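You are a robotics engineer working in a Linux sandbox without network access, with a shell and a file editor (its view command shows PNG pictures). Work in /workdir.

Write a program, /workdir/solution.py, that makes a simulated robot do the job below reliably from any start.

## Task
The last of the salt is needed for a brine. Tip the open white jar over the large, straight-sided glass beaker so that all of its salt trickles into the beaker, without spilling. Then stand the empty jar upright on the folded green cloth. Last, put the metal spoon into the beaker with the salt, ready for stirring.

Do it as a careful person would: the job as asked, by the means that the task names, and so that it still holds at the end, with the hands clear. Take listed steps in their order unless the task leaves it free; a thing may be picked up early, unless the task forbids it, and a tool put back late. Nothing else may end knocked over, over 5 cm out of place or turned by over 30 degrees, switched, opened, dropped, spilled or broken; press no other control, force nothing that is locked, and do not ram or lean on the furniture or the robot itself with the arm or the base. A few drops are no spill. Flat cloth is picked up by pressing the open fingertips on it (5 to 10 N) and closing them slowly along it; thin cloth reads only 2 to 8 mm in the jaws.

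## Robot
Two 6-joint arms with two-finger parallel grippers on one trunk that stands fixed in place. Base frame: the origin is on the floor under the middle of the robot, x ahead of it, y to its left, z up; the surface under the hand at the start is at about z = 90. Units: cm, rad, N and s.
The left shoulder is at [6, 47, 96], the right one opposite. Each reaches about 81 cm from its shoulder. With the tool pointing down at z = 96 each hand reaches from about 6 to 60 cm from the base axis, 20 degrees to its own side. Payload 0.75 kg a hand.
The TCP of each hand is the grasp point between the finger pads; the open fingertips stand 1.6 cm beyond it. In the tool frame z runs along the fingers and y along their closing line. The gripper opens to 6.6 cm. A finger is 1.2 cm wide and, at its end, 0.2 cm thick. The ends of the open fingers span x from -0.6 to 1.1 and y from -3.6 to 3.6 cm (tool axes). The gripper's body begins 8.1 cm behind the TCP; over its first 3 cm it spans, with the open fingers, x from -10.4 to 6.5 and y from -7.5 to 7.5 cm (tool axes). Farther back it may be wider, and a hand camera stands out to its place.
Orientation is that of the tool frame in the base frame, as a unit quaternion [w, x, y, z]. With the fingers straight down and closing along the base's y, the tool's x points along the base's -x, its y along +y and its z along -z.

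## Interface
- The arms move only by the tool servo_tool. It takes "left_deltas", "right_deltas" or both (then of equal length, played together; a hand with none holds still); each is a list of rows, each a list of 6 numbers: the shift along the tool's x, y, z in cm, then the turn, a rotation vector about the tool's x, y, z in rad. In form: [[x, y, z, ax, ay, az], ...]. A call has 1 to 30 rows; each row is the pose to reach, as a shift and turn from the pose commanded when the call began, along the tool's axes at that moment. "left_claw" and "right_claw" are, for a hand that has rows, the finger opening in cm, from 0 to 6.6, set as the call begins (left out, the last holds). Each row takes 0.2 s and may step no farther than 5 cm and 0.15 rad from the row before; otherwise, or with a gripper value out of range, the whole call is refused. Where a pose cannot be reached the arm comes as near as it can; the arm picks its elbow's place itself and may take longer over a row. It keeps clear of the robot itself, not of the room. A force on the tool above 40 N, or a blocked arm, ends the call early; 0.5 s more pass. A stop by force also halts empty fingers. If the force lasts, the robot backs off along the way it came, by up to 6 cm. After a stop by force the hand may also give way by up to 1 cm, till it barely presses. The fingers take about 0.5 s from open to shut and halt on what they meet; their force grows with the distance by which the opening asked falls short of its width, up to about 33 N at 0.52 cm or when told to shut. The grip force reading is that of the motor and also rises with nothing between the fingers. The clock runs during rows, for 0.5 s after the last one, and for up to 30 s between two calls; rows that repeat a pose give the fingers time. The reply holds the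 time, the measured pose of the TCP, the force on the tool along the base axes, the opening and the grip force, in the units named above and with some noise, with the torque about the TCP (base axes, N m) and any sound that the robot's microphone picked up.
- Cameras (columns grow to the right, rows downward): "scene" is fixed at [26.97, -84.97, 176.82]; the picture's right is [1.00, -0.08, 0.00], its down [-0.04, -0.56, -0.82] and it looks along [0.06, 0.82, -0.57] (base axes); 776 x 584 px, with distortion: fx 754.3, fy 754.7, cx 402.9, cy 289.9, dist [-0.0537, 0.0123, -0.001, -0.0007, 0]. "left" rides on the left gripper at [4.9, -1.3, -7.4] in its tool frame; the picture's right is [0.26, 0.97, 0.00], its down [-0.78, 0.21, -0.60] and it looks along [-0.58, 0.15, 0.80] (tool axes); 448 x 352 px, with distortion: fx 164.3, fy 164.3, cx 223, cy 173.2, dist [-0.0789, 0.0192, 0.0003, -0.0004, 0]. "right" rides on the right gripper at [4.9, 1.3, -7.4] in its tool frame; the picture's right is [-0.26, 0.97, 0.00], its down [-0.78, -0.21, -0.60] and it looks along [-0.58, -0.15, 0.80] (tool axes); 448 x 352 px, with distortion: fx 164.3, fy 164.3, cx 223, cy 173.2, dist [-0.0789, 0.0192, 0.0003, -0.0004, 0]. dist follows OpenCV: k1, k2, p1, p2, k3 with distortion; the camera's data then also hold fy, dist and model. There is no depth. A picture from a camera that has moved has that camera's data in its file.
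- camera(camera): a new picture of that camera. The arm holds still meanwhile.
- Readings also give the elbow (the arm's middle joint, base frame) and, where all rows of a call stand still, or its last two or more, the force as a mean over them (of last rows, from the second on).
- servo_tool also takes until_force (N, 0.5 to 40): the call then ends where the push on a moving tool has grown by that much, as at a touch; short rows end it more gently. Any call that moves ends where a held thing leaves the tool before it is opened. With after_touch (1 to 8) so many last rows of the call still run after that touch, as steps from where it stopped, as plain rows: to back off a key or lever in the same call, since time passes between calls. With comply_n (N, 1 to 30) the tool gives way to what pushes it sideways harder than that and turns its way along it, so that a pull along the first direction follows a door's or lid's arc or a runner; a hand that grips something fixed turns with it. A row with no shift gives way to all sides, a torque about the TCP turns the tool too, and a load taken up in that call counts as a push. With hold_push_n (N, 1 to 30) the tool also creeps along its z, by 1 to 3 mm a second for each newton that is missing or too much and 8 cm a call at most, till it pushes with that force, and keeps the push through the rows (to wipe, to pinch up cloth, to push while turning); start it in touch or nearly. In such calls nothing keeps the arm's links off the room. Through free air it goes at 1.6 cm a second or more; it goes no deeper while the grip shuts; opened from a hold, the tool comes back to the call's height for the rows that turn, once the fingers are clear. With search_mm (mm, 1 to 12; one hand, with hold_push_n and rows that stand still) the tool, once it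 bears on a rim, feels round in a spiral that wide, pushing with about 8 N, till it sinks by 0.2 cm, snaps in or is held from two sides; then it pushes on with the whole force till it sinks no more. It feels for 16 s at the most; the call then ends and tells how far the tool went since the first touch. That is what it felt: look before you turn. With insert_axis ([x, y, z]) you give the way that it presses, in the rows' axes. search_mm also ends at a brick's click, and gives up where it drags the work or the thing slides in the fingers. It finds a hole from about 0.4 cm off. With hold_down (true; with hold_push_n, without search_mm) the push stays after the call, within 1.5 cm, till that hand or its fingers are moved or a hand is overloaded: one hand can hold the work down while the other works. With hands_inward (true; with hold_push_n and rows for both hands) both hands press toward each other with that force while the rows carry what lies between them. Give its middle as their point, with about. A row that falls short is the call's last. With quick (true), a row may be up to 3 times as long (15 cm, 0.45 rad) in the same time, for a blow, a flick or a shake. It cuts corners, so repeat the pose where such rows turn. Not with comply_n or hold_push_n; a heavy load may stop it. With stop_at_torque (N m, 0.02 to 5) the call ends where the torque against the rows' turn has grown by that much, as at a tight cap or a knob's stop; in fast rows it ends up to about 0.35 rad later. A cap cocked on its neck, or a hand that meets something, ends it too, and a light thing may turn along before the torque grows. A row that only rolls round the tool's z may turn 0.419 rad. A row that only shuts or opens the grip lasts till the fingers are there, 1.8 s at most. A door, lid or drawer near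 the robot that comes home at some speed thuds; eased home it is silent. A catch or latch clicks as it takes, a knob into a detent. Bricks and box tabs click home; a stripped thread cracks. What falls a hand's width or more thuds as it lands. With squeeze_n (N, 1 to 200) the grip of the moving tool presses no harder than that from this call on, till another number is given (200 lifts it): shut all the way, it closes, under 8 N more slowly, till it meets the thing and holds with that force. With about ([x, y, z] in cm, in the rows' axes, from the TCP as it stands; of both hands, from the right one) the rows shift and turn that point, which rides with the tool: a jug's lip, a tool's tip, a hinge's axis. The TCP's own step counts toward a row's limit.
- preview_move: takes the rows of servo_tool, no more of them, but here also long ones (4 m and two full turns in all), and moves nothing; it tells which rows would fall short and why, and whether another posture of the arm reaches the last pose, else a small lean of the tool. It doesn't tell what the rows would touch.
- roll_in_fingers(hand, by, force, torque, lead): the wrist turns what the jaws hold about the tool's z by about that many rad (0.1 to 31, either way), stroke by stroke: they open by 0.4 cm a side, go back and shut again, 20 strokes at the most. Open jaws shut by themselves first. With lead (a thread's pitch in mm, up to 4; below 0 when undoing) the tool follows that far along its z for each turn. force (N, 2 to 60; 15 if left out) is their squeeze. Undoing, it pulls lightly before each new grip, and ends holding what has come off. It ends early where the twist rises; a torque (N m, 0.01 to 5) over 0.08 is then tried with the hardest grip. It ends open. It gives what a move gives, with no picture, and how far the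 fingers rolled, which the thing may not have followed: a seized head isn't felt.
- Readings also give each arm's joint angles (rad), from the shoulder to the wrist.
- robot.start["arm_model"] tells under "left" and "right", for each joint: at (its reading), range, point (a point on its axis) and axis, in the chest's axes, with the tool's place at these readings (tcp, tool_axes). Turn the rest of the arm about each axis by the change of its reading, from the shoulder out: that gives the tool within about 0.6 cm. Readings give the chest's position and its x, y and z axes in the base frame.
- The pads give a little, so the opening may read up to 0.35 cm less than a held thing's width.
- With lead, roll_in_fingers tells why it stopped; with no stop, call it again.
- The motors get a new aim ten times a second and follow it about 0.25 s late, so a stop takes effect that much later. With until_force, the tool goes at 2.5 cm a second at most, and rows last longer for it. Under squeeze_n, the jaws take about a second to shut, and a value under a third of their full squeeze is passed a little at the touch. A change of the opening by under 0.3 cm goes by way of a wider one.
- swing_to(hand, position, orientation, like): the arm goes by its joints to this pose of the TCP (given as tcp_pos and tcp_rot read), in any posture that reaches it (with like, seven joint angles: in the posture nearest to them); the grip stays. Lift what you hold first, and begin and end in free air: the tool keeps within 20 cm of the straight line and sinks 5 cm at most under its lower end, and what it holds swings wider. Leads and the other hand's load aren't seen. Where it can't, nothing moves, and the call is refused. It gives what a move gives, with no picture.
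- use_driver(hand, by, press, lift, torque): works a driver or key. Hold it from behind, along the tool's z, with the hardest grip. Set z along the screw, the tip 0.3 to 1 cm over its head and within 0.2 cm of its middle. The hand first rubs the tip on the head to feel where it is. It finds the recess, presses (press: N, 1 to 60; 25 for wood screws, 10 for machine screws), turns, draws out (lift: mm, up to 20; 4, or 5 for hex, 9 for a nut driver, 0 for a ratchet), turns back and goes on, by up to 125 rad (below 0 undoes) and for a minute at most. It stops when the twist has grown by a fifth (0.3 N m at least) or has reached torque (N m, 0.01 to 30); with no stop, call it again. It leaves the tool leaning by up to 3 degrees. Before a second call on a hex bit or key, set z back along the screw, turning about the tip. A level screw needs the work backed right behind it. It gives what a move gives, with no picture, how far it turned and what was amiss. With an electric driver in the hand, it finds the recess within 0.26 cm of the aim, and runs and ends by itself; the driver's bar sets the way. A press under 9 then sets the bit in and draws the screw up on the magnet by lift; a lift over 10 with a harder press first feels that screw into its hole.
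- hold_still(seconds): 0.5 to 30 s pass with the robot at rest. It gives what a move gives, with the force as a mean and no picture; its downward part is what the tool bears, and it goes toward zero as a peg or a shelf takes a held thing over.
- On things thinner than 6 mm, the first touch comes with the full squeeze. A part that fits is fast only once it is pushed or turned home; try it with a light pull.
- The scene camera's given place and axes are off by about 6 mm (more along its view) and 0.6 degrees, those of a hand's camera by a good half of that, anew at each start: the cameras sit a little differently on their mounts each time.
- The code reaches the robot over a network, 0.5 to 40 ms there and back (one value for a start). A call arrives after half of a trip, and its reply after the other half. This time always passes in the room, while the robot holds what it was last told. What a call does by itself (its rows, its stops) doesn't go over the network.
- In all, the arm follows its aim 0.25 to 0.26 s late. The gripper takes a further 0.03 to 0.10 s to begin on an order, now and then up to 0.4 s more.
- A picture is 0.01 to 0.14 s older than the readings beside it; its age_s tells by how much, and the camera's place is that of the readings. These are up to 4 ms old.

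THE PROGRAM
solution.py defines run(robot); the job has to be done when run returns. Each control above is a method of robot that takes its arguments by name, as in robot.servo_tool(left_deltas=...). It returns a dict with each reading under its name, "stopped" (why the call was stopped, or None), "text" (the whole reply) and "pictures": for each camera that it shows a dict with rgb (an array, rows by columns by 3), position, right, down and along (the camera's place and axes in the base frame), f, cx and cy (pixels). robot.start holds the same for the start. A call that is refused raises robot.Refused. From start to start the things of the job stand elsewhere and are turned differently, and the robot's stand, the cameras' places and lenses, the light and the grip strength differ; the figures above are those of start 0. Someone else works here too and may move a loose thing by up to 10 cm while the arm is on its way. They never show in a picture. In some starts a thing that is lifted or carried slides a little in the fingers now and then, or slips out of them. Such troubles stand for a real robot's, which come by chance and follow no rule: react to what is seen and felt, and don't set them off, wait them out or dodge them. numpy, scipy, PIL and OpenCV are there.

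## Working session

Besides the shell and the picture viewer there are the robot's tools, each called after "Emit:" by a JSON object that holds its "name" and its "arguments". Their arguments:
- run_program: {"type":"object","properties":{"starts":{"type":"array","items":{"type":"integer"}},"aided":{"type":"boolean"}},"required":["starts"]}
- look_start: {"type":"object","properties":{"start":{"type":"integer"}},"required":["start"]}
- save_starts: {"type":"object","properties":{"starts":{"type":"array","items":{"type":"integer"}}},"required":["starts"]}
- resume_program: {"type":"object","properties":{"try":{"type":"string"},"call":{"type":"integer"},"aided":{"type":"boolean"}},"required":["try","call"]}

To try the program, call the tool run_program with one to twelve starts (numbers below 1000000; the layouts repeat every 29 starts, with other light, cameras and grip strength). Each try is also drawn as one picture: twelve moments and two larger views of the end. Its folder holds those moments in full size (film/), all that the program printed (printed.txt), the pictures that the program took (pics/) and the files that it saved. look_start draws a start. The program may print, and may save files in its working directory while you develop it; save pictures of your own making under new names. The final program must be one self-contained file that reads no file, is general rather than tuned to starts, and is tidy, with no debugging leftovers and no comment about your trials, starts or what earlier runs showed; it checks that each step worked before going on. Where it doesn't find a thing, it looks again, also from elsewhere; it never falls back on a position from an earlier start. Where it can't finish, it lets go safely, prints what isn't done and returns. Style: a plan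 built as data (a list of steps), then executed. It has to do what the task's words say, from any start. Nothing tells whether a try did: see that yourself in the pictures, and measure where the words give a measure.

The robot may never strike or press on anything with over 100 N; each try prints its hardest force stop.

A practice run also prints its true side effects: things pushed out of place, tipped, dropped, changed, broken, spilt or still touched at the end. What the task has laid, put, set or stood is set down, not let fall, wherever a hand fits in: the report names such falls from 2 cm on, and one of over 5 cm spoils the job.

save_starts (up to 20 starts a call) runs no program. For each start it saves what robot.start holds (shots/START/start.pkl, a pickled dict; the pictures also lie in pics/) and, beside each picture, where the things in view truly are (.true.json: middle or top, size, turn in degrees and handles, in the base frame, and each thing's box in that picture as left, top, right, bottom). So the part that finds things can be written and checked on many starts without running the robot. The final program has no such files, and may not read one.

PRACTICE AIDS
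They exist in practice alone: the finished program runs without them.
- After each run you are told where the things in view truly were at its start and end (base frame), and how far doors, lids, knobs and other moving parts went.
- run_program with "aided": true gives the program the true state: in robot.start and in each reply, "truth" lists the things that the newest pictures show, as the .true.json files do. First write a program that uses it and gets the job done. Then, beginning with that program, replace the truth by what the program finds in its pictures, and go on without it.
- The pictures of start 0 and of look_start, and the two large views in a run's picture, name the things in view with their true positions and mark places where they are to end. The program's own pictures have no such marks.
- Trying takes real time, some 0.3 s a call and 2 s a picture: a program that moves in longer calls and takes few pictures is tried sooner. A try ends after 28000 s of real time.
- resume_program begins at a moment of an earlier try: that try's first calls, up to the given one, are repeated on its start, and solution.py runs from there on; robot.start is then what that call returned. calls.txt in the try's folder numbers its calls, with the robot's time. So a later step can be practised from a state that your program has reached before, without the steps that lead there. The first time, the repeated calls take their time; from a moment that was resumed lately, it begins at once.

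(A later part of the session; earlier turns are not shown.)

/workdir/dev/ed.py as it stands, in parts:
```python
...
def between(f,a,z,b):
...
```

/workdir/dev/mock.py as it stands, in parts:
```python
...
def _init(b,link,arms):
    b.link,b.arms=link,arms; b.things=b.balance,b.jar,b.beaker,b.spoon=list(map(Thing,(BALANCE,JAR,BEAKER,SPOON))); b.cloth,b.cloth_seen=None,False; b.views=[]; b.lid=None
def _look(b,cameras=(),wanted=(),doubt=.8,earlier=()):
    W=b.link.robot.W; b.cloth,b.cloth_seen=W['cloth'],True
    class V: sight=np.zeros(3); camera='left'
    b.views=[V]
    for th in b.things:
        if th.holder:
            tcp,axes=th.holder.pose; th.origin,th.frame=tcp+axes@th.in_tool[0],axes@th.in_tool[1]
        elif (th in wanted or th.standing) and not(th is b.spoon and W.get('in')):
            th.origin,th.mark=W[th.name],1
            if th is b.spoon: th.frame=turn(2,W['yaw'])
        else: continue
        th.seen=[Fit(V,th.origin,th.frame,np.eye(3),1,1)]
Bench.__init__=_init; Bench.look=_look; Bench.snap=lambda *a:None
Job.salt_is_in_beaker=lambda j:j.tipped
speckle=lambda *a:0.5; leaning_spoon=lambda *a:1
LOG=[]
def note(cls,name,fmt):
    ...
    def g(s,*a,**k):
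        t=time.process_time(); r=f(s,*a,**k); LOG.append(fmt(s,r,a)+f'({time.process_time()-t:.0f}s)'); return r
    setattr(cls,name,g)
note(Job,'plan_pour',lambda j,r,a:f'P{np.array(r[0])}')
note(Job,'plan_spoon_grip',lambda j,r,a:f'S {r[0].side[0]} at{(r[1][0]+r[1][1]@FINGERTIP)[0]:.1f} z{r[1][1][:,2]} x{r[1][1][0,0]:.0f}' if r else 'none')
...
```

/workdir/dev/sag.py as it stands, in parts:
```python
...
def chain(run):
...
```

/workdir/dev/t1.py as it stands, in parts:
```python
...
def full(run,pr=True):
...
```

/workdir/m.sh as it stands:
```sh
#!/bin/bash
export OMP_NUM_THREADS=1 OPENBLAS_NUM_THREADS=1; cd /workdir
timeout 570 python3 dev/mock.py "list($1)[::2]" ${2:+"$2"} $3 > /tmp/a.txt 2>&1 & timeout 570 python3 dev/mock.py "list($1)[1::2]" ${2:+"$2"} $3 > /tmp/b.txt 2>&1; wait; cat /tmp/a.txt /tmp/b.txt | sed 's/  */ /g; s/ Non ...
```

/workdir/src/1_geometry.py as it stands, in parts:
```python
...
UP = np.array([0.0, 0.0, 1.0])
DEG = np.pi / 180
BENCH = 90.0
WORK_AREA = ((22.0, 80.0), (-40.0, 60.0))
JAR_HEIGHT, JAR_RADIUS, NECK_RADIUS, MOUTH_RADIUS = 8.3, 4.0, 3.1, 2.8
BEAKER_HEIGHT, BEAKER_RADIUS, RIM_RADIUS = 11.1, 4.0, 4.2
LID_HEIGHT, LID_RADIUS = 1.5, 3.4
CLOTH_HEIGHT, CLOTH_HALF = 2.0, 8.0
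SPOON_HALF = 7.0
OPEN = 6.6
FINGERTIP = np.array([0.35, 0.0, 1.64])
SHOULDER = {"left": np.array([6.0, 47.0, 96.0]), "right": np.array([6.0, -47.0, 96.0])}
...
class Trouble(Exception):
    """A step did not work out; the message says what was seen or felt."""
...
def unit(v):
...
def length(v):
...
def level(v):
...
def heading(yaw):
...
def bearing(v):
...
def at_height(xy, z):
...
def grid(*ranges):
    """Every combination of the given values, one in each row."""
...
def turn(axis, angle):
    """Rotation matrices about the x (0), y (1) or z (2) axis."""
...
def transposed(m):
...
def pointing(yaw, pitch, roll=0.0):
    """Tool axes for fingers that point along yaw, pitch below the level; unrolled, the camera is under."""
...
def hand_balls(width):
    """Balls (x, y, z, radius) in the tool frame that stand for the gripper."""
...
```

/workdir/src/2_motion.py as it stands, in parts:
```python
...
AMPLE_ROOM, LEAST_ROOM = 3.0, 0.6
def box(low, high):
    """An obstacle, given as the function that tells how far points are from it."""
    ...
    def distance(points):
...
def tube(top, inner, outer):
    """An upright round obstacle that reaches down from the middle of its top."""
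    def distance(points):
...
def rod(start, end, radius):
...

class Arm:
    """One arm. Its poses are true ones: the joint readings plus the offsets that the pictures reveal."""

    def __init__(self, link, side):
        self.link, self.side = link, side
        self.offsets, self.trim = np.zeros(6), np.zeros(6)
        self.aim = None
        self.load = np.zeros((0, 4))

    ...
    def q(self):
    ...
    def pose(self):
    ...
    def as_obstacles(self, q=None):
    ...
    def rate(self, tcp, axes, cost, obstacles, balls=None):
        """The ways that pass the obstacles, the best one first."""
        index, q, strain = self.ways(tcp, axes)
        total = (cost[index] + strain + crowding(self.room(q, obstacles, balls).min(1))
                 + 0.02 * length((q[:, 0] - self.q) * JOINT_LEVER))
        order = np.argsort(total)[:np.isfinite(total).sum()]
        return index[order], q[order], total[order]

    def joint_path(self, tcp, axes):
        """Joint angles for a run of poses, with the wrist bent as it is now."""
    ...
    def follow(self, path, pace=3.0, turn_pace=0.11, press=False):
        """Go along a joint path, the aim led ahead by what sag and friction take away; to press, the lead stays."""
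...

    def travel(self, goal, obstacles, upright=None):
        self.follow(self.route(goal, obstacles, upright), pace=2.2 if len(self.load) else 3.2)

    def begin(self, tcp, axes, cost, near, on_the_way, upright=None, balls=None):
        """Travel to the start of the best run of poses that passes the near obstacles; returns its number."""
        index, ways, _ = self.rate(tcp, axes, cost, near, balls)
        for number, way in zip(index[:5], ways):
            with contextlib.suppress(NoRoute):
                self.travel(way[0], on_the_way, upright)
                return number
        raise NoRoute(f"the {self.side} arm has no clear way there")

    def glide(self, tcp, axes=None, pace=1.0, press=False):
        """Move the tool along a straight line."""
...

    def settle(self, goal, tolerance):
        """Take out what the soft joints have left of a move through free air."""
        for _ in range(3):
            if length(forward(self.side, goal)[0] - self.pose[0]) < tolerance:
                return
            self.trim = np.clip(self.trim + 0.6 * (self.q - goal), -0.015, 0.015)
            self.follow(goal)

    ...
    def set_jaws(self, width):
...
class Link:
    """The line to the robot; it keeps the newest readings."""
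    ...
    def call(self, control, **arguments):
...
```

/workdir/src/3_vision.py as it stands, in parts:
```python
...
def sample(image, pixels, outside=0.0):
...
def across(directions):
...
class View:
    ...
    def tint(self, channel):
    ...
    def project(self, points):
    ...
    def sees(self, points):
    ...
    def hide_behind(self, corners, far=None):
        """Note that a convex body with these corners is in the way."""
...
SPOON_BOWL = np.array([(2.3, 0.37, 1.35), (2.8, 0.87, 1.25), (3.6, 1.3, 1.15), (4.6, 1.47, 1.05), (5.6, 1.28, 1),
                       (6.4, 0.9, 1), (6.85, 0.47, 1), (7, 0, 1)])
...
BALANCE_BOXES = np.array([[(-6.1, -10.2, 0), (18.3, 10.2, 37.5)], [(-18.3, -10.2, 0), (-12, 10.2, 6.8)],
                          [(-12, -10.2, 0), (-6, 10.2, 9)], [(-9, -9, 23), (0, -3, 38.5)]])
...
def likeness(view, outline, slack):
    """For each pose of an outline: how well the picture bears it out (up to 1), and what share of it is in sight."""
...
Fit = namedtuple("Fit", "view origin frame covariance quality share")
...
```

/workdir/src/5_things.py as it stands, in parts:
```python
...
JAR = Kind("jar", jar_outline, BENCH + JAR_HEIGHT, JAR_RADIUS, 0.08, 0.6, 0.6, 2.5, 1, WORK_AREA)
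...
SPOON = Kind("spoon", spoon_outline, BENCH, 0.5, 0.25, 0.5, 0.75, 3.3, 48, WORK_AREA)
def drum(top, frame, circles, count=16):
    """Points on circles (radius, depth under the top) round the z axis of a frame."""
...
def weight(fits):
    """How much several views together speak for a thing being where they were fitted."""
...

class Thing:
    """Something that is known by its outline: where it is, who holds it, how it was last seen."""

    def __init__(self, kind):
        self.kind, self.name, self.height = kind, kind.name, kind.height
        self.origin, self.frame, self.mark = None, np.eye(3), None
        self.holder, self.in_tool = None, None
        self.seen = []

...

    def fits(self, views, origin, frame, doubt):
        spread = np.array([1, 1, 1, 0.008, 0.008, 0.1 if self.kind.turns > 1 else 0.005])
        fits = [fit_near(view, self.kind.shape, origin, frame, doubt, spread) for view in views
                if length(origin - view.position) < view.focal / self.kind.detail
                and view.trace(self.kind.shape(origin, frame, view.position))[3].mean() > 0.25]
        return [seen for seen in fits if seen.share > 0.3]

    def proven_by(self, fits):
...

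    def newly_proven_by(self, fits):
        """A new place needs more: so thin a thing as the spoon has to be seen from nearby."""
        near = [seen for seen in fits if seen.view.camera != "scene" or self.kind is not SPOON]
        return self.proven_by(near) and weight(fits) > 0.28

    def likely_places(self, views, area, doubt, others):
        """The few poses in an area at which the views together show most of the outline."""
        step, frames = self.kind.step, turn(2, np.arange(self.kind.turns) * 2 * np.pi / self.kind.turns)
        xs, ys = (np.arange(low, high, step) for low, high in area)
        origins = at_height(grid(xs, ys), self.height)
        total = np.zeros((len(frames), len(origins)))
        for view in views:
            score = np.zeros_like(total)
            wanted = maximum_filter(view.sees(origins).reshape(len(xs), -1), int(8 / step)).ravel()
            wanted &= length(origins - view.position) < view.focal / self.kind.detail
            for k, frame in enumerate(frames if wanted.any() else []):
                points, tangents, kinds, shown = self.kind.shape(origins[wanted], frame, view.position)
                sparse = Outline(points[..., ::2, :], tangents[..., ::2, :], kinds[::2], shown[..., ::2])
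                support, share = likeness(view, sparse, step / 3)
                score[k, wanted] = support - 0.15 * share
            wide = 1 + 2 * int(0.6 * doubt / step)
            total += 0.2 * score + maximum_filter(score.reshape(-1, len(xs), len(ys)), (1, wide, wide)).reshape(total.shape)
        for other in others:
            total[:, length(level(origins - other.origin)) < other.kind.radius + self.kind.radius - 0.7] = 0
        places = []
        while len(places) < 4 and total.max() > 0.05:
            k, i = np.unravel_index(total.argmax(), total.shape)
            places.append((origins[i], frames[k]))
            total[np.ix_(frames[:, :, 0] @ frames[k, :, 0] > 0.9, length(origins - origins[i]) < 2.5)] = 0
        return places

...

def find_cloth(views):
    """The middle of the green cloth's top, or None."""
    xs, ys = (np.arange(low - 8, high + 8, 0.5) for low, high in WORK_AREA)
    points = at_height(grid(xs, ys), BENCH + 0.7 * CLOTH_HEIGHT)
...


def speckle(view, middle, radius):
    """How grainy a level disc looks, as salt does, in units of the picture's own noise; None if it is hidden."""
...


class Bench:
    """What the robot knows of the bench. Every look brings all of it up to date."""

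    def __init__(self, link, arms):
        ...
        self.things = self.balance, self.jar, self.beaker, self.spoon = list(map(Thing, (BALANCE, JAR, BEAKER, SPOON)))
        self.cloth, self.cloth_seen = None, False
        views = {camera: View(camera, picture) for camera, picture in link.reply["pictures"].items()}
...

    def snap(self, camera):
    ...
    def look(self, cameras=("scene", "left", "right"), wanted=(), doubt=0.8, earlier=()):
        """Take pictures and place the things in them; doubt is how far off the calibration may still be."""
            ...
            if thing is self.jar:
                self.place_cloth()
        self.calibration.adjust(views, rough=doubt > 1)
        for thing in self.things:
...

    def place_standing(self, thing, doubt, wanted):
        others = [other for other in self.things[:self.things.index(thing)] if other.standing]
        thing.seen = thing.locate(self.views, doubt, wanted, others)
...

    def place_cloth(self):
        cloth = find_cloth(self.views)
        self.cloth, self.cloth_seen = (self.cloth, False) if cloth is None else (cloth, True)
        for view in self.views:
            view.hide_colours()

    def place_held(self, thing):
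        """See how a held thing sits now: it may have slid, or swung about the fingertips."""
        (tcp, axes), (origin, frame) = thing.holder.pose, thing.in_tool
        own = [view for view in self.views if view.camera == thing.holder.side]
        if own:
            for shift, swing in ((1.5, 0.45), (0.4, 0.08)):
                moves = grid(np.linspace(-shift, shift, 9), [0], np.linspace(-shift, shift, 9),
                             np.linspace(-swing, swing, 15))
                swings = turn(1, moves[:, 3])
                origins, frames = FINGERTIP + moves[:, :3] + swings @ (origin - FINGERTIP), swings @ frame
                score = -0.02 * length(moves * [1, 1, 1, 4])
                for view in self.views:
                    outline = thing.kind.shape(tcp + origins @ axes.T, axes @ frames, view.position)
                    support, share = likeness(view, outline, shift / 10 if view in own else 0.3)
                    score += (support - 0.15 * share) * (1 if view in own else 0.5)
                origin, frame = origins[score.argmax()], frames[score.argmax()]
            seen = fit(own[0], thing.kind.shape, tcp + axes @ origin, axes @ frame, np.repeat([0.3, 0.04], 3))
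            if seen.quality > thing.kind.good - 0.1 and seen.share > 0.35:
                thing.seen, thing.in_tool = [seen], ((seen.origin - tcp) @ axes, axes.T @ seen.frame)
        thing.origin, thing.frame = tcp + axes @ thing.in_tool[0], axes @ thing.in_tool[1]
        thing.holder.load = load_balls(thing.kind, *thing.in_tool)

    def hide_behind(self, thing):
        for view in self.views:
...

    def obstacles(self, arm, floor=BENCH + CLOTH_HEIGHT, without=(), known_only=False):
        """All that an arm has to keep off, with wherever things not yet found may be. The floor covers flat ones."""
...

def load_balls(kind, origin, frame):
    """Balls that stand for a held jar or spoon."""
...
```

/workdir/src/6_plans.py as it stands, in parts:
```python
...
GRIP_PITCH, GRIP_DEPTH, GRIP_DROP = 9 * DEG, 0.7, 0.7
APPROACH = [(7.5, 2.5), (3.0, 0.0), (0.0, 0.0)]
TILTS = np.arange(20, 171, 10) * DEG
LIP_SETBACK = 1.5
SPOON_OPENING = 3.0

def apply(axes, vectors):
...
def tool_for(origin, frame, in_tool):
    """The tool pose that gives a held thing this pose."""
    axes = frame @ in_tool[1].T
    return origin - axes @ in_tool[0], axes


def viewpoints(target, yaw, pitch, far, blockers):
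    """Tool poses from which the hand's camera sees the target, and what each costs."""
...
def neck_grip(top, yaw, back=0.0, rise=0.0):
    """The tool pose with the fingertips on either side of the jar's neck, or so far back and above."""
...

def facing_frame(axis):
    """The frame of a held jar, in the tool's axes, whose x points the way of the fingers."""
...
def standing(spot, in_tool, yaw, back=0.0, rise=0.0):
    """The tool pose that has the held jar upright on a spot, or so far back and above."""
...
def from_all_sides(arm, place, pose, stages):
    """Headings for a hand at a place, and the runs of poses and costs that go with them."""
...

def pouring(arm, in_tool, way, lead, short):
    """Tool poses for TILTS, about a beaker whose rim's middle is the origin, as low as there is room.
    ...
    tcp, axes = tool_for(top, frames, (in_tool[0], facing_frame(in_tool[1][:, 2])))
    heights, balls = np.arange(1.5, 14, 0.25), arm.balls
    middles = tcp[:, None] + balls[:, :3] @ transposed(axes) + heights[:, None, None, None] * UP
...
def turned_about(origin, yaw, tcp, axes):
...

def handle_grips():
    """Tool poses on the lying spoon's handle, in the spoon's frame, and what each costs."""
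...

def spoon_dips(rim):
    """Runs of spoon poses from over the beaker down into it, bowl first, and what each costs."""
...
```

```bash
cd /workdir; python3 - <<'E'
import sys; sys.path.insert(0,'dev'); from ed import *
# ---- motion
sub('2','''    def travel(self, goal, obstacles, upright=None):
''','''    def travel(self, goal, obstacles, upright=None):
        self.trim = np.zeros(6)
''')
sub('2','''    def settle(self, goal, tolerance):''','''    def touch_down(self, tcp, axes):
        """Lower the tool to about this pose, at last in small steps, until it sinks no more."""
        self.settle(self.glide(tcp + 1.4 * UP, axes), 0.2)
        self.glide(tcp + 0.4 * UP, axes, 0.5, press=True)
        for depth in np.arange(-0.1, 1.5, 0.3):
            height = self.pose[0][2]
            self.glide(tcp - depth * UP, axes, 0.5, press=True)
            if height - self.pose[0][2] < 0.12 and self.pose[0][2] > tcp[2] - depth + 0.2:
                return
        raise Trouble(f"the {self.side} hand feels nothing under it")

    def settle(self, goal, tolerance):''')
# ---- things
sub('5','''class Thing:''','''def gleams(spoon):
    """Whether a fitted spoon's bowl has the strong light and shade of polished steel."""
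    bowl = drum(SPOON_BOWL[3] * [1, 0, 1], np.diag([1.5, 1, 1]), grid([0.3, 0.6, 0.9, 1.2], [0]), 12)
    points, view = spoon.origin + bowl @ spoon.frame.T, spoon.view
    shown = view.sees(points)
    return shown.mean() > 0.6 and np.std(sample(view.grey, view.project(points[shown]))) > 0.13


class Thing:''')
between('5',"    def newly_proven_by","    def likely_places",'''    def newly_proven_by(self, fits):
        """A new place needs more: so thin a thing as the spoon has to be seen from nearby, and to gleam."""
        if self.kind is not SPOON:
            return self.proven_by(fits) and weight(fits) > 0.28
        near = [seen for seen in fits if length(seen.origin - seen.view.position) < 38]
        return self.proven_by(near) and weight(fits) > 0.28 and any(map(gleams, fits))

''')
sub('5','''        origins = at_height(grid(xs, ys), self.height)
        total =''','''        origins = at_height(grid(xs, ys), self.height)
        free = leeway(at_height(origins, BENCH), others) > self.kind.radius - 0.7
        total =''')
sub('5',"wanted &= length(origins - view.position) < view.focal / self.kind.detail","wanted &= free & (length(origins - view.position) < view.focal / self.kind.detail)")
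sub('5','''        for other in others:
            total[:, length(level(origins - other.origin)) < other.kind.radius + self.kind.radius - 0.7] = 0
''','')
between('5',"def find_cloth(views):","def speckle",'''class Patch:
    """Something flat that is known by its colour."""

    def __init__(self, name, channel, radius, height):
        self.name, self.channel, self.radius, self.height = name, channel, radius, height
        self.origin, self.seen = None, False

    def locate(self, views):
        xs, ys = (np.arange(low - 8, high + 8, 0.5) for low, high in WORK_AREA)
        points = at_height(grid(xs, ys), BENCH + 0.4 * self.height)
        say = np.array([view.sees(points) * np.maximum(unit(view.position - points)[:, 2] - 0.25, 0) ** 2
                        for view in views])
        tinted = np.array([sample(view.tint(self.channel), view.project(points)) > 0.2 for view in views])
        votes = (say * (2.0 * tinted - 1)).sum(0) / (say.sum(0) + 1e-6)
        disc = cv2.getStructuringElement(cv2.MORPH_ELLIPSE, (int(4 * self.radius) + 1,) * 2)
        cover = cv2.filter2D(votes.reshape(len(xs), -1), -1, disc / disc.sum(), borderType=cv2.BORDER_CONSTANT).ravel()
        self.seen = cover.max() > 0.4
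        if self.seen:
            self.origin = at_height(points[cover > cover.max() - 0.05].mean(0), BENCH + self.height)


def leeway(points, obstacles):
    return np.min([np.full(points.shape[:-1], 99.0)] + [distance(points) for distance in obstacles], 0)


''')
sub('5',"self.cloth, self.cloth_seen = None, False","self.patches = self.cloth, self.lid = Patch(\"cloth\", 1, 9, CLOTH_HEIGHT), Patch(\"lid\", 0, 3, LID_HEIGHT)")
sub('5',"self.place_cloth()\n","self.place_patches()\n")
between('5',"    def place_cloth(self):","        for view in self.views:\n            view.hide_colours",'''    def place_patches(self):
        for patch in self.patches:
            patch.locate(self.views)
''')
sub('5',"others = [other for other in self.things[:self.things.index(thing)] if other.standing]","others = self.footprints(self.things[:self.things.index(thing)] + [self.cloth] * (thing is self.spoon))")
between('5',"    def place_held(self, thing):","    def hide_behind(self, thing):",'''    def place_held(self, thing):
        """See how a held thing sits now: it may have slid, or swung about the fingertips."""
        (tcp, axes), (origin, frame) = thing.holder.pose, thing.in_tool
        own = [view for view in self.views if view.camera == thing.holder.side]
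        slides = np.eye(3)[::2] if thing is self.jar else 2 * frame.T[:1]
        for shift, swing in ((1.5, 0.45), (0.4, 0.08), (0.12, 0.03)) if own else ():
            moves = grid(*[np.linspace(-shift, shift, 9)] * len(slides), np.linspace(-swing, swing, 15))
            swings = turn(1, moves[:, -1])
            origins, frames = FINGERTIP + moves[:, :-1] @ slides + swings @ (origin - FINGERTIP), swings @ frame
            score = -0.02 * np.hypot(length(moves), 4 * moves[:, -1])
            for view in self.views if shift > 1 else own:
                outline = thing.kind.shape(tcp + origins @ axes.T, axes @ frames, view.position)
                support, share = likeness(view, outline, shift / 10 if view in own else 0.3)
                score += (support - 0.15 * share) * (1 if view in own else 0.5)
            best = score.argmax()
            origin, frame = origins[best], frames[best]
        if own and support[best] > (thing.kind.good - 0.1) * max(share[best], 0.35):
            thing.in_tool = origin, frame
        thing.origin, thing.frame = tcp + axes @ thing.in_tool[0], axes @ thing.in_tool[1]
        thing.holder.load = load_balls(thing.kind, *thing.in_tool)

''')
sub('5','''    def obstacles(self, arm,''','''    def footprints(self, things):
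        """What those of the things that are on the bench take up of it. The bench ends in front of the balance."""
        found = []
        for thing in things:
            if thing in self.patches:
                found += [tube(thing.origin, -99, 1.25 * thing.radius)] if thing.origin is not None else []
            elif thing.standing and thing is self.balance:
                low, high = thing.origin + BALANCE_BOXES.min((0, 1)), thing.origin + BALANCE_BOXES.max((0, 1))
                found += [box(level(low), high), box((0, -99, 0), (low[0] - 1, 99, 200))]
            elif thing.standing and thing is self.spoon:
                found.append(rod(*(thing.origin + end * thing.frame[:, 0] for end in (-6, 6)), 1.5))
            elif thing.standing:
                found.append(tube(thing.origin, -99, thing.kind.radius))
        return found

    def obstacles(self, arm,''')
# ---- plans
between('6',"def handle_grips():","def spoon_dips",'''def handle_grips(alongs, leans, skews):
    """Ways to hold the lying spoon by its handle: its poses in the tool, and what each costs."""
    along, lean, skew, flip = grid(alongs, np.multiply(leans, DEG), np.multiply(skews, DEG), [0, np.pi]).T
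    frames = transposed(turn(0, skew) @ pointing(0.0, np.pi / 2 - lean, flip))
    tips = np.stack([along, 0 * along, 0.5 * np.abs(np.sin(lean)) + 1.7 * np.abs(np.sin(skew))], 1)
    cost = 2 * np.abs(along - alongs[0]) + 12 * (lean - 0.3) ** 2 + 40 * skew ** 2
    return list(zip(zip(FINGERTIP - apply(frames, tips), frames), cost))


# The handle's end lies flat on the bench and needs level fingertips; its arched middle forgives more.
END_GRIPS = handle_grips([-3.6, -4.4, -5.2], [0, 15, 30], [0])
MIDDLE_GRIPS = handle_grips([-1.2, -2.2, 0], [-30, -15, 0, 15, 30], [-16, -8, 0, 8, 16])


def lying(origins, frames, in_tool):
    """Runs of two tool poses for a spoon that lies so and is held so: over it, and on it."""
    tcp, axes = tool_for(origins, frames, in_tool)
    return np.stack([tcp + 5 * UP, tcp], -2).reshape(-1, 2, 3), np.stack([axes, axes], -3).reshape(-1, 2, 3, 3)


''')
sub('6','''    axes = frame @ in_tool[1].T
    return origin - axes @ in_tool[0], axes''','''    axes = frame @ transposed(in_tool[1])
    return origin - apply(axes, in_tool[0]), axes''')
sub('6',"def pouring(arm, in_tool, way, lead, short):","def pouring(in_tool, way, lead, short):")
sub('6',"np.arange(1.5, 14, 0.25), arm.balls","np.arange(1.5, 14, 0.25), laden_hand(JAR, in_tool)")
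sub('6','''def viewpoints(''','''def laden_hand(kind, in_tool):
    """Balls for a hand that holds a thing or lets go of it. The spoon may touch what it is put into."""
    width, give = (OPEN, 0) if kind is JAR else (SPOON_OPENING, 0.7)
    return np.vstack([hand_balls(width), load_balls(kind, *in_tool) - [0, 0, 0, give]])


def viewpoints(''')
sub('6',"SPOON_OPENING = 3.0","SPOON_OPENING = 2.8")
E
cat > src/7_job.py <<'E'


# ---------------------------------------------------------------- the job

# Where the left hand looks first: target, yaw and pitch in degrees, distance.
SURVEY = [((42, 28, 92), -5, 70, 36), ((44, 2, 94), -35, 55, 40), ((45, -10, 96), -95, 48, 42)]
# Further ways to look at a place: change of yaw and pitch in degrees, distance.
SECOND_LOOKS = [(0, 60, 24), (45, 75, 26), (-45, 50, 22)]
SEARCH_LOOKS = [(spot, 0, 70, 30) for spot in [(40, -12), (40, 8), (54, -6), (36, -24), (56, 18), (42, 36)]]
GRIP_WIDTHS = {"jar": (5.4, 6.45), "spoon": (0.2, 1.4)}
# The pour halts for a look between these stages: first and last of TILTS, turn per row.
POUR_STAGES = [(0, 5, 0.1), (5, 10, 0.04), (10, 15, 0.03)]
REGRIP_COST = 12
GRAINY = 2.2


class Job:
    def __init__(self, robot):
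        self.link = Link(robot)
        self.arms = self.left, self.right = Arm(self.link, "left"), Arm(self.link, "right")
        self.bench = Bench(self.link, {arm.side: arm for arm in self.arms})
        (_, self.jar, self.beaker, self.spoon), self.cloth = self.bench.things, self.bench.cloth
        self.tipped = self.dipped = False
        self.busy = None

    def other(self, arm):
        return self.right if arm is self.left else self.left

    def nearest_free_arm(self, place):
        return min(self.arms, key=lambda arm: (len(arm.load), length(place - SHOULDER[arm.side])))

    def fixtures(self, arm, *without):
        """The obstacles for a hand that works down at the bench while the other one keeps away."""
        return self.bench.obstacles(arm, BENCH - 4, [self.other(arm), *without])

    # ---- looking

    def watch(self, arm, target, pitch, far, aside=0.0, keep_off=()):
        """Bring a hand's camera to where it sees the target; tells whether it could."""
        target = np.array(target, float)
        there = [thing for thing in self.bench.things if thing.standing and length(level(thing.origin - target)) < 2]
        poses = viewpoints(target, bearing(target - SHOULDER[arm.side]) + aside * DEG, pitch * DEG, far,
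                           self.bench.obstacles(arm, 0, there, known_only=True))
        obstacles = self.bench.obstacles(arm)
        try:
            arm.begin(*poses, obstacles + list(keep_off), obstacles)
        except NoRoute:
            return False
        return True

    def look_until(self, found, looks, wanted=(), doubt=0.8):
        """Look from here, then in each of the given ways, until found() is true."""
        self.bench.look(wanted=wanted, doubt=doubt)
        for place, aside, pitch, far in looks:
            if found():
                return True
            target = at_height(place, BENCH + 3)
            if self.watch(self.nearest_free_arm(target), target, pitch, far, aside):
                self.bench.look(wanted=wanted, doubt=doubt)
        return bool(found())

    def find(self, thing, doubt=0.8):
        """Unless the last look showed a thing, seek it about its last place, then anywhere on the bench."""
        if thing.seen or (thing.origin is not None
                          and self.look_until(lambda: thing.seen, around(thing.origin), [thing], doubt)):
            return
        thing.forget()
        if not self.look_until(lambda: thing.seen, SEARCH_LOOKS, [thing], doubt):
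            raise Trouble(f"the {thing.name} is nowhere to be seen")

    def make_way(self, arm, *postures):
        """Have the other hand keep an eye on the beaker, clear of this arm's postures to come."""
        keep_off = [tube(self.beaker.origin + 25 * UP, -99, 15), *itertools.chain(*map(arm.as_obstacles, postures))]
        any(self.watch(self.other(arm), self.beaker.origin - 4 * UP, 42, far, 0, keep_off) for far in (30, 50))

    def survey(self):
        bench, wanted = self.bench, [self.bench.balance, self.jar, self.beaker]
        views = [] if any(thing.standing for thing in wanted) else bench.views
        for target, yaw, pitch, far in SURVEY:
            if self.watch(self.left, target, pitch, far, yaw - bearing(target - SHOULDER["left"]) / DEG):
                views.append(bench.snap("left"))
        bench.look([], wanted, 1.5, views)
        for thing in wanted:
            if not thing.standing:
                self.find(thing, 1.5)
        self.watch(self.left, self.jar.origin - 2 * UP, 55, 20)
        self.watch(self.right, self.beaker.origin - 5 * UP, 65, 28, 30)
        bench.look(["left", "right"], doubt=1.5)
        if self.cloth.origin is None:
            self.find(self.cloth)

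    def knows_bench(self):
        return all(thing.standing for thing in self.bench.things[:3]) and self.cloth.origin is not None

    # ---- holding

    def grip(self, arm, thing, origin, lift):
        """Shut the jaws on a thing that is between them, lift it and see how it sits."""
        arm.set_jaws(0)
        if not GRIP_WIDTHS[thing.name][0] < arm.width < GRIP_WIDTHS[thing.name][1]:
            raise Trouble(f"the jaws shut to {arm.width} cm, which doesn't fit the {thing.name}")
        tcp, axes = arm.pose
        thing.holder, thing.mark, thing.in_tool = arm, None, ((origin - tcp) @ axes * [1, 0, 1], axes.T @ thing.frame)
        arm.load = load_balls(thing.kind, *thing.in_tool)
        arm.glide(tcp + lift * UP)
        self.inspect(thing)

    def inspect(self, thing):
        """Make sure that a thing is still in the fingers, and see how it sits and where the beaker is."""
        if slipped(thing):
            raise Trouble(f"the {thing.name} has slipped out of the fingers")
        self.bench.look(wanted=[self.beaker])

    def lose_hold(self, thing):
        tcp, axes = thing.holder.pose
        origin, frame = tcp + axes @ thing.in_tool[0], axes @ thing.in_tool[1]
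        thing.height = thing.kind.height + CLOTH_HEIGHT * (length(level(origin - self.cloth.origin)) < CLOTH_HALF)
        thing.origin, thing.frame = at_height(origin, thing.height), turn(2, bearing(frame[:, 0]))
        thing.holder.load = np.zeros((0, 4))
        thing.holder, thing.seen = None, []
        self.dipped = thing is self.spoon and length(level(origin - self.beaker.origin)) < RIM_RADIUS

    def release(self, thing):
        self.lose_hold(thing)
        self.back_off()

    def back_off(self):
        """Open the hand that is at work and draw it back and up."""
        arm, opening = self.busy
        arm.set_jaws(opening)
        back = -unit(arm.pose[1][:, 2] + 0.12 * UP)
        arm.glide(arm.pose[0] + 3 * back + 0.3 * UP)
        self.busy = None
        arm.glide(arm.pose[0] + 4.5 * back + 2.5 * UP, pace=2)
        if opening < OPEN:
            arm.set_jaws(OPEN)

    def free_places(self, thing, step, turns, ends):
        """Places on the bench with room for a held thing, which reaches to these ends, and what each costs."""
        choice = grid(*(np.arange(low, high, step) for low, high in WORK_AREA), np.arange(turns) * 2 * np.pi / turns)
        origins, frames = at_height(choice, BENCH), turn(2, choice[:, 2])
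        taken = self.bench.footprints([*self.bench.things, *self.bench.patches])
        room = np.min([leeway(origins + end * frames[..., 0], taken) for end in ends], 0) - thing.kind.radius
        cost = 0.15 * length(level(origins - thing.origin)) + np.maximum(5 - room, 0)
        return origins[room > 2.5], frames[room > 2.5], cost[room > 2.5]

    # ---- the jar

    def neck_grips(self, arm, top):
        return from_all_sides(arm, top, partial(neck_grip, top), APPROACH + [(0, 3)])

    def set_downs(self, spot):
        return from_all_sides(self.jar.holder, spot, partial(standing, spot, self.jar.in_tool),
                              [(0, 3)] + APPROACH[::-1])

    def best_pour(self, arm, in_tool):
        """The cost of the best way for an arm to pour, its style, the hand's heading and the joint path."""
        rim, aside = self.beaker.origin, np.arange(-90, 91, 5) * DEG
        yaws = bearing(rim - SHOULDER[arm.side]) + aside
        best = np.inf, None, None, []
        for style in grid([1, -1], np.array([30, 20, 10, 0]) * DEG, [0, 0.6, 1.2]):
            cost = 25 * (30 * DEG - style[1]) + 10 * style[2]
            if cost < best[0]:
                poses = turned_about(rim, yaws, *pouring(in_tool, *style))
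                way = arm.best(*poses, cost + 2 * np.abs(aside), self.fixtures(arm, self.beaker, self.jar))
                if way.cost < best[0]:
                    best = way.cost, style, yaws[way.number], way.path
        return best

    def take_jar_to_pour(self):
        """The arm on the cloth's side pours, unless the other one can do it much better."""
        def cost(arm):
            return self.best_pour(arm, JAR_IN_TOOL)[0] + REGRIP_COST * (arm is not self.cloth_side())
        self.hold_jar(min(self.arms, key=cost))

    def take_jar_to_stand(self):
        self.hold_jar(self.cloth_side())

    def cloth_side(self):
        return self.left if self.cloth.origin[1] > -5 else self.right

    def hold_jar(self, arm):
        """Get the jar firmly into this hand, by way of the bench if it is held otherwise or out of reach."""
        jar = self.jar
        if jar.holder:
            self.inspect(jar)
        else:
            self.find(jar)
            way = arm.best(*self.neck_grips(arm, jar.origin)[1], self.fixtures(arm, jar))
            self.pick_up_jar(arm if len(way.path) else self.other(arm))
        if jar.holder is not arm or not held_firmly(jar):
            self.put_jar_aside(arm)
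            self.find(jar)
            self.pick_up_jar(arm)

    def pick_up_jar(self, arm):
        jar, top = self.jar, self.jar.origin
        yaws, poses = self.neck_grips(arm, top)
        self.make_way(arm, *arm.best(*poses, self.fixtures(arm, jar)).path)
        if arm.width < OPEN - 0.1:
            arm.set_jaws(OPEN)
        yaw = yaws[arm.begin(*poses, self.bench.obstacles(arm, BENCH - 1, [jar]), self.bench.obstacles(arm))]
        top = self.jar_before_hand(arm, top, ("scene", "left", "right"))
        self.busy = arm, OPEN
        for stage, slack in zip(APPROACH[1:], [(0.25, 0.1, 0.5), (0.2, 0.25, 0.3)]):
            for _ in range(5):
                arm.settle(arm.glide(*neck_grip(top, yaw, *stage)), 0.13)
                top = self.jar_before_hand(arm, top, [arm.side])
                tcp, axes = neck_grip(top, yaw, *stage)
                if np.all(np.abs((tcp - arm.pose[0]) @ axes) < slack):
                    break
            else:
                raise Trouble("the fingers don't line up with the jar's neck")
        self.grip(arm, jar, top, 3.5)

    def jar_before_hand(self, arm, expected, cameras):
        """The jar's top as the hand that is to take it sees it."""
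        beaker = self.beaker.origin
        self.bench.look(cameras, [self.jar])
        tops = [seen.origin for seen in self.jar.seen if seen.view.camera == arm.side]
        if not tops or length(tops[0] - expected) > 2:
            raise Trouble("the jar is no longer where it was")
        if length(self.beaker.origin - beaker) > 2:
            raise Trouble("the beaker is no longer where it was")
        return tops[0]

    def pour(self):
        arm, jar, beaker = self.jar.holder, self.jar, self.beaker
        self.find(beaker)
        planned = beaker.origin
        _, style, yaw, path = self.best_pour(arm, jar.in_tool)
        if not len(path):
            raise Trouble("the arm has no clear way to tip the jar over the beaker")
        if arm.room(path, self.other(arm).as_obstacles()).min() < AMPLE_ROOM:
            self.make_way(arm, *path[::5])
        arm.travel(path[0], self.bench.obstacles(arm), jar.in_tool[1][:, 2])
        way_back = []
        try:
            for first, last, turn_pace in POUR_STAGES:
                self.inspect(jar)
                if length(beaker.origin - planned) > 1.5 or not (beaker.seen or first):
                    raise Trouble("the beaker is no longer under the jar")
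                if not (first or held_firmly(jar)):
                    raise Trouble("the jar has slid in the fingers")
                poses = turned_about(beaker.origin, yaw, *pouring(jar.in_tool, *style))
                path = arm.joint_path(*poses)[first:last + 1]
                arm.settle(path[0], 0.5)
                arm.follow(path[1:], 1.5, turn_pace)
                way_back = [*path[::-1], *way_back]
            self.link.call("hold_still", seconds=3)
            self.tipped = True
        finally:
            if way_back and not slipped(jar):
                arm.follow(way_back, 1.5)

    def salt_is_in_beaker(self):
        def heap_shows():
            floor = at_height(self.beaker.origin, BENCH + 1.5)
            return any((speckle(view, floor, 2) or 0) > GRAINY for view in self.bench.views)
        return self.tipped and self.look_until(heap_shows, around(self.beaker.origin), [self.beaker])

    def set_jar_down(self, spot, under=None):
        """Stand the held jar on a spot of the bench, or of what is to lie under it."""
        arm, jar, bench = self.jar.holder, self.jar, self.bench
        yaws, poses = self.set_downs(spot)
        path = arm.best(*poses, self.fixtures(arm)).path
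        if len(path) and arm.room(path, self.other(arm).as_obstacles()).min() < AMPLE_ROOM:
            self.make_way(arm, *path)
        yaw = yaws[arm.begin(*poses, bench.obstacles(arm, BENCH - 4), bench.obstacles(arm),
                             None if self.tipped else jar.in_tool[1][:, 2])]
        beaker = self.beaker.origin
        self.inspect(jar)
        if length(self.beaker.origin - beaker) > 2 or under and length(under.origin - spot) > 3.2:
            raise Trouble("the beaker or the cloth is no longer where it was")
        arm.touch_down(*standing(spot, jar.in_tool, yaw))
        self.release(jar)

    def put_jar_aside(self, taker):
        """Stand the jar on the nearest free place from which the taker can pick it up."""
        if not self.spoon.standing:
            with contextlib.suppress(Trouble):
                self.find(self.spoon)
        arm, best = self.jar.holder, (np.inf, None)
        spots, _, costs = self.free_places(self.jar, 3, 1, [0])
        for k in np.argsort(costs):
            if costs[k] < best[0] - 6:
                taking = self.neck_grips(taker, spots[k] + JAR_HEIGHT * UP)[1]
                cost = (costs[k] + arm.best(*self.set_downs(spots[k])[1], self.fixtures(arm)).cost
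                        + taker.best(*taking, self.fixtures(taker)).cost)
                best = (cost, spots[k]) if cost < best[0] else best
        if best[1] is None:
            raise Trouble("there is no free place for the jar")
        self.set_jar_down(best[1])

    def stand_jar(self):
        self.find(self.cloth)
        arm, shifts = self.jar.holder, grid([0, -1.5, 1.5], [0, -1.5, 1.5], [0])
        shift = min(shifts, key=lambda shift: 3 * length(shift) + arm.best(
            *self.set_downs(self.cloth.origin + shift)[1], self.fixtures(arm)).cost)
        self.set_jar_down(self.cloth.origin + shift, self.cloth)

    def jar_is_on_cloth(self):
        if self.jar.holder:
            return False
        self.find(self.jar)
        self.find(self.cloth)
        return length(level(self.jar.origin - self.cloth.origin)) < CLOTH_HALF - JAR_RADIUS + 0.5

    def jar_is_empty(self):
        """Look into the standing jar from above."""
        if not self.jar_is_on_cloth():
            return False
        for far in (20, 15):
            self.watch(self.cloth_side(), self.jar.origin - 3 * UP, 103, far)
            self.bench.look([self.cloth_side().side], [self.jar])
            view = self.bench.views[0]
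            view.sight[:] = 300
            graininess = speckle(view, self.jar.seen[0].origin, 1.6) if self.jar.seen else None
            if graininess is not None:
                return graininess < GRAINY
        raise Trouble("the inside of the jar can't be seen")

    # ---- the spoon

    def dips(self, in_tool):
        """Runs of tool poses that lower a spoon, held so, into the beaker, and what each costs."""
        origins, frames, cost = spoon_dips(self.beaker.origin)
        return *tool_for(origins, frames, in_tool), cost

    def best_dip(self, arm, in_tool):
        return arm.best(*self.dips(in_tool), self.fixtures(arm), laden_hand(SPOON, in_tool))

    def spoon_grips(self):
        """Each arm's grips on the spoon, the best first, with what it costs to get it into the beaker from there."""
        grips = [(cost + min(self.best_dip(arm, in_tool).cost, 3 * REGRIP_COST), arm, in_tool)
                 for arm in self.arms for in_tool, cost in END_GRIPS]
        grips.sort(key=lambda grip: grip[0])
        return grips + [(cost + grips[0][0] + REGRIP_COST, arm, in_tool)
                        for arm in self.arms for in_tool, cost in MIDDLE_GRIPS]

    def take_spoon(self):
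        """Get the spoon into a hand that can put it in. If it lies badly for that, it is first laid down anew."""
        spoon = self.spoon
        if spoon.holder:
            self.inspect(spoon)
        else:
            self.pick_up_spoon()
        if not len(self.best_dip(spoon.holder, spoon.in_tool).path):
            self.lay_spoon_down()
            self.pick_up_spoon()

    def pick_up_spoon(self):
        spoon, hand = self.spoon, hand_balls(SPOON_OPENING)
        self.find(spoon)
        way, arm, in_tool = min(
            ((arm.best(*lying(spoon.origin, spoon.frame, in_tool), np.array([cost]), self.fixtures(arm), hand),
              arm, in_tool) for cost, arm, in_tool in self.spoon_grips()), key=lambda choice: choice[0].cost)
        if not len(way.path):
            raise Trouble("no arm can take the spoon as it lies")
        self.make_way(arm, *way.path, *self.best_dip(arm, in_tool).path[::4])
        arm.set_jaws(SPOON_OPENING)
        arm.travel(way.path[0], self.bench.obstacles(arm))
        planned, beaker = tool_for(spoon.origin, spoon.frame, in_tool)[0], self.beaker.origin
        self.bench.look(wanted=[spoon])
        tcp, axes = tool_for(spoon.origin, spoon.frame, in_tool)
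        if not spoon.seen or length(tcp - planned) > 1.5 or length(self.beaker.origin - beaker) > 1.5:
            raise Trouble("the spoon or the beaker is no longer where it was")
        self.busy = arm, SPOON_OPENING
        arm.touch_down(tcp, axes)
        arm.set_jaws(1.6)
        self.grip(arm, spoon, spoon.origin, 4)

    def lay_spoon_down(self):
        """Lay the held spoon on a free place, turned so that it can be taken well by its end."""
        arm, spoon, hand = self.spoon.holder, self.spoon, hand_balls(SPOON_OPENING)
        origins, frames, cost = self.free_places(spoon, 5, 12, [-SPOON_HALF, 0, SPOON_HALF])
        retaking = np.full(len(cost), 5.0 * REGRIP_COST)
        for price, taker, in_tool in self.spoon_grips()[:6]:
            poses = lying(origins, frames, in_tool)
            for way in taker.rate(*poses, np.full(len(cost), price), self.fixtures(taker), hand):
                retaking[way.number] = min(retaking[way.number], way.cost)
        poses = *lying(origins, frames, spoon.in_tool), cost + retaking
        self.make_way(arm, *arm.best(*poses, self.fixtures(arm)).path)
        number = arm.begin(*poses, self.bench.obstacles(arm, BENCH - 4), self.bench.obstacles(arm))
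        self.inspect(spoon)
        arm.touch_down(*tool_for(origins[number], frames[number], spoon.in_tool))
        self.release(spoon)

    def dip_spoon(self):
        arm, spoon, beaker, bench = self.spoon.holder, self.spoon, self.beaker, self.bench
        self.find(beaker)
        number = arm.begin(*self.dips(spoon.in_tool), bench.obstacles(arm, BENCH - 4), bench.obstacles(arm),
                           balls=laden_hand(SPOON, spoon.in_tool))
        self.inspect(spoon)
        tcp, axes, _ = self.dips(spoon.in_tool)
        if not beaker.seen or length(tcp[number, 0] - arm.pose[0]) > 2.5:
            raise Trouble("the spoon is no longer over the beaker")
        path = arm.joint_path(tcp[number], axes[number])
        if arm.room(path, self.fixtures(arm), laden_hand(SPOON, spoon.in_tool)).min() < LEAST_ROOM / 2:
            raise Trouble("the spoon has turned in the fingers")
        arm.follow(path[0])
        arm.settle(path[0], 0.25)
        arm.follow(path[1:], 0.9)
        self.release(spoon)
        self.watch(arm, beaker.origin - 3 * UP, 50, 24, (bearing(axes[number, 0, :, 2]) - arm.q[0]) / DEG)

    def spoon_is_in_beaker(self):
        def handle_shows():
            return any(leaning_handle(view, self.beaker.origin) > 0.65 for view in self.bench.views)
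        return (self.dipped and not self.spoon.holder
                and self.look_until(handle_shows, around(self.beaker.origin), [self.beaker]))

    # ---- ending

    def clear_hands(self):
        for arm in self.arms:
            self.watch(arm, self.beaker.origin, 55, 36, keep_off=[tube(self.jar.origin + 12 * UP, -99, 14)])

    def hands_are_clear(self):
        things = [tube(thing.origin + 4 * UP, -99, 6) for thing in (self.jar, self.beaker)]
        return all(arm.room(arm.q, things) > 6 for arm in self.arms)

    def recover(self):
        """Get into a state from which a step can begin anew."""
        self.cloth.seen = False
        for thing in self.bench.things:
            thing.seen = []
            if thing.holder and slipped(thing):
                self.lose_hold(thing)
        if self.busy and not len(self.busy[0].load):
            with contextlib.suppress(Trouble):
                self.back_off()
            self.busy = None

    def carry_out(self, step):
        """Run a step's actions until its check holds; tells whether it does in the end."""
        for tries_left in range(step.tries, -1, -1):
            try:
                if step.check(self):
                    return True
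                for action in step.actions if tries_left else ():
                    action(self)
            except Trouble as trouble:
                print(f"To {step.goal}: {trouble}.")
                self.recover()
        return False

    def let_go(self):
        if self.jar.holder:
            self.put_jar_aside(self.jar.holder)
        if self.spoon.holder:
            self.lay_spoon_down()

    def hands_are_empty(self):
        return not (self.jar.holder or self.spoon.holder)


def around(place):
    return [(place, *look) for look in SECOND_LOOKS]


def slipped(thing):
    return thing.holder.width < GRIP_WIDTHS[thing.name][0]


def held_firmly(jar):
    """Whether the fingertips still reach the middle of the neck, under the rim, with the jar not swung far."""
    top, frame = jar.in_tool[0], facing_frame(jar.in_tool[1][:, 2])
    depth, _, height = (FINGERTIP - top) @ frame
    return depth > 0.05 and height < -0.1 and abs(frame[2, 2] + np.sin(GRIP_PITCH)) < 0.3


Step = namedtuple("Step", "goal actions check tries")
PLAN = [
    Step("find the things on the bench", [Job.survey], Job.knows_bench, 2),
    Step("pour the salt into the beaker", [Job.take_jar_to_pour, Job.pour], Job.salt_is_in_beaker, 8),
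    Step("stand the jar on the cloth", [Job.take_jar_to_stand, Job.stand_jar], Job.jar_is_on_cloth, 6),
    Step("leave no salt in the jar", [Job.take_jar_to_pour, Job.pour, Job.take_jar_to_stand, Job.stand_jar],
         Job.jar_is_empty, 3),
    Step("put the spoon into the beaker", [Job.take_spoon, Job.dip_spoon], Job.spoon_is_in_beaker, 8),
    Step("take the hands away", [Job.clear_hands], Job.hands_are_clear, 2),
]
GIVE_UP = Step("set down what is held", [Job.let_go], Job.hands_are_empty, 3)


def run(robot):
    job = Job(robot)
    for number, step in enumerate(PLAN):
        if not job.carry_out(step):
            job.carry_out(GIVE_UP)
            print("Not done: " + "; ".join(left.goal for left in PLAN[number:]) + ".")
            return
    print("Done: the salt and the spoon are in the beaker, and the jar stands on the cloth.")
E
python3 - <<'E'
import sys; sys.path.insert(0,'dev'); from ed import *
sub('5','''class Bench:''','''def leaning_handle(view, rim):
    """How plainly a near view from above shows a thin bar that leans out over the beaker's rim (up to 1)."""
    eye = view.position - rim
    if length(eye) > 32 or unit(eye)[2] < 0.4:
        return 0.0
    choice = grid(*[np.arange(-2.4, 2.5, 0.3)] * 2, [-5], np.arange(0, 360, 3) * DEG)
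    foot, rest = rim + choice[:, None, :3], rim + 3.7 * heading(choice[:, None, 3])
    bars = foot + np.linspace(0, 1.25, 11)[:, None] * (rest - foot)
    pixels = view.project(bars)
    off = 0.65 * view.focal / length(eye) * across(pixels[:, -1:] - pixels[:, :1])
    left, middle, right = (sample(view.grey, pixels + k * off) for k in (-1, 0, 1))
    ridge = np.abs(middle - (left + right) / 2) - np.abs(left - right) / 2
    return (np.clip(ridge / 0.25, 0, 1) * view.sees(bars)).mean(1).max()


class Bench:''')
sub('5','''    def fits(self, views,''','''    def forget(self):
        self.mark, self.height = None, self.kind.height

    def fits(self, views,''')
sub('5','''    def locate(self, views):''','''    def forget(self):
        self.seen = False

    def locate(self, views):''')
sub('6','''def facing_frame(axis):''','''JAR_IN_TOOL = -neck_grip(np.zeros(3), 0.0)[0] @ pointing(0.0, GRIP_PITCH), pointing(0.0, GRIP_PITCH).T


def facing_frame(axis):''')
sub('2','''class Arm:''','''Way = namedtuple("Way", "cost number path")


class Arm:''')
sub('2','''        order = np.argsort(total)[:np.isfinite(total).sum()]
        return index[order], q[order], total[order]
''','''        return [Way(total[k], index[k], q[k]) for k in np.argsort(total)[:np.isfinite(total).sum()]]

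    def best(self, *choices):
        return (self.rate(*choices) + [Way(np.inf, None, [])])[0]
''')
sub('2','''        index, ways, _ = self.rate(tcp, axes, cost, near, balls)
        for number, way in zip(index[:5], ways):
            with contextlib.suppress(NoRoute):
                self.travel(way[0], on_the_way, upright)
                return number''','''        for way in self.rate(tcp, axes, cost, near, balls)[:5]:
            with contextlib.suppress(NoRoute):
                self.travel(way.path[0], on_the_way, upright)
                return way.number''')
# dev tools
sub('dev/mock.py',"b.cloth,b.cloth_seen=None,False; b.views=[]; b.lid=None","b.patches=b.cloth,b.lid=Patch('cloth',1,9,2),Patch('lid',0,3,1.5); b.views=[]")
sub('dev/mock.py',"b.cloth,b.cloth_seen=W['cloth'],True","b.cloth.origin,b.cloth.seen=W['cloth'],True")
sub('dev/mock.py',"    b.views=[V]\n","    class U: camera='right'\n    b.views=[V]\n")
sub('dev/mock.py',"th.seen=[Fit(V,th.origin,th.frame,np.eye(3),1,1)]","th.seen=[] if th.holder else [Fit(x,th.origin,th.frame,np.eye(3),1,1) for x in(V,U)]")
sub('dev/mock.py',"leaning_spoon","leaning_handle")
between('dev/mock.py',"note(Job,'plan_pour'","_ji=",'''def _g(j,r,a):
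    it=a[1].in_tool
    return f'{a[0].side[0]}{a[1].name[0].upper()}'+(f' {((FINGERTIP-it[0])@it[1])[0]:.1f}/{np.arcsin(it[1][2,0])/DEG:.0f}/{np.arcsin(it[1][2,1])/DEG:.0f} dip{j.best_dip(a[0],it).cost:.0f}' if a[1].name=='spoon' else '')
note(Job,'grip',_g)
note(Job,'pour',lambda j,r,a:(lambda b:f'P{b[0]:.0f}:{b[1][1]/DEG:.0f}/{b[1][2]}')(j.best_pour(j.jar.holder,j.jar.in_tool)))
''')
sub('dev/mock.py',"+f'({time.process_time()-t:.0f}s)'","")
sub('dev/mock.py',"LOG[:5]","LOG[:7]")
E
./m.sh 'range(29)'
```

```text
0 t158 cpu13 lJ P1:30/0.0 ["the jaws shut to 0 cm, which doesn't fit the spoon."] Not done
2 t146 cpu5 lJ P1:30/0.0 rS -5.2/0/-2 dip10 [] Done: th
4 t140 cpu8 lJ P1:30/0.0 rS -4.9/31/1 dip3 [] Done: th
6 t184 cpu13 lJ P1:30/0.0 rS -1.0/1/-2 dipinf rS -5.3/30/1 dip3 [] Done: th
8 t182 cpu14 lJ P1:30/0.0 rS -1.6/-17/16 dipinf lS -4.9/31/1 dip4 [] Done: th
10 t141 cpu4 lJ P1:30/0.0 lS -5.1/31/2 dip4 [] Done: th
12 t142 cpu4 lJ P10:10/0.0 rS -5.0/16/-2 dip5 [] Done: th
14 t144 cpu4 lJ P5:30/0.0 rS -4.4/-1/-1 dip10 [] Done: th
16 t177 cpu9 lJ P6:20/0.0 rS -1.2/-0/-9 dipinf rS -5.0/31/-1 dip4 [] Done: th
18 t145 cpu6 lJ P1:30/0.0 rS -4.0/32/0 dip9 [] Done: th
20 t139 cpu5 lJ P10:10/0.0 rS -4.9/31/-1 dip4 [] Done: th
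22 t148 cpu14 lJ P1:30/0.0 ["the jaws shut to 0 cm, which doesn't fit the spoon."] Not done
24 t143 cpu5 lJ P1:30/0.0 rS -4.1/31/-1 dip8 [] Done: th
26 t138 cpu7 lJ P1:30/0.0 lS -5.0/31/1 dip4 [] Done: th
28 t139 cpu7 lJ P1:30/0.0 rS -4.7/17/-0 dip6 [] Done: th
1 t141 cpu5 lJ P1:30/0.0 rS -5.2/0/-2 dip7 [] Done: th
3 t202 cpu8 rJ P1:30/0.0 lJ rS -1.6/-17/1 dipinf rS -5.3/30/2 dip4 ["the right arm can't follow that path."] Done: th
5 t174 cpu5 rJ P1:30/0.0 lJ rS -4.8/32/-0 dip5 [] Done: th
7 t183 cpu15 lJ P5:20/0.0 rS -1.2/-0/-10 dipinf rS -4.8/32/1 dip3 [] Done: th
9 t146 cpu6 lJ P1:30/0.0 lS -4.7/32/0 dip5 [] Done: th
11 t123 cpu11 rJ P1:30/0.0 lJ ['no arm can take the spoon as it lies.'] Not done
13 t185 cpu19 lJ P1:30/0.0 rS -1.1/0/-2 dipinf rS -4.8/32/0 dip3 [] Done: th
15 t146 cpu5 lJ P1:30/0.0 lS -4.8/32/0 dip5 [] Done: th
17 t179 cpu12 lJ P1:30/0.0 rS -1.0/16/-2 dipinf rS -5.0/31/1 dip4 [] Done: th
19 t142 cpu8 lJ P1:30/0.0 rS -5.4/-1/-2 dip5 [] Done: th
21 t175 cpu12 lJ P1:30/0.0 rS -1.4/-1/-17 dipinf lS -4.9/31/1 dip2 ["the right arm can't follow that path."] Done: th
23 t185 cpu14 lJ P3:30/0.0 rS -1.0/16/-9 dipinf rS -5.3/30/2 dip3 [] Done: th
25 t142 cpu6 lJ P1:30/0.0 rS -5.0/31/1 dip4 [] Done: th
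27 t148 cpu7 lJ P1:30/0.0 rS -4.9/16/-1 dip5 [] Done: th
```

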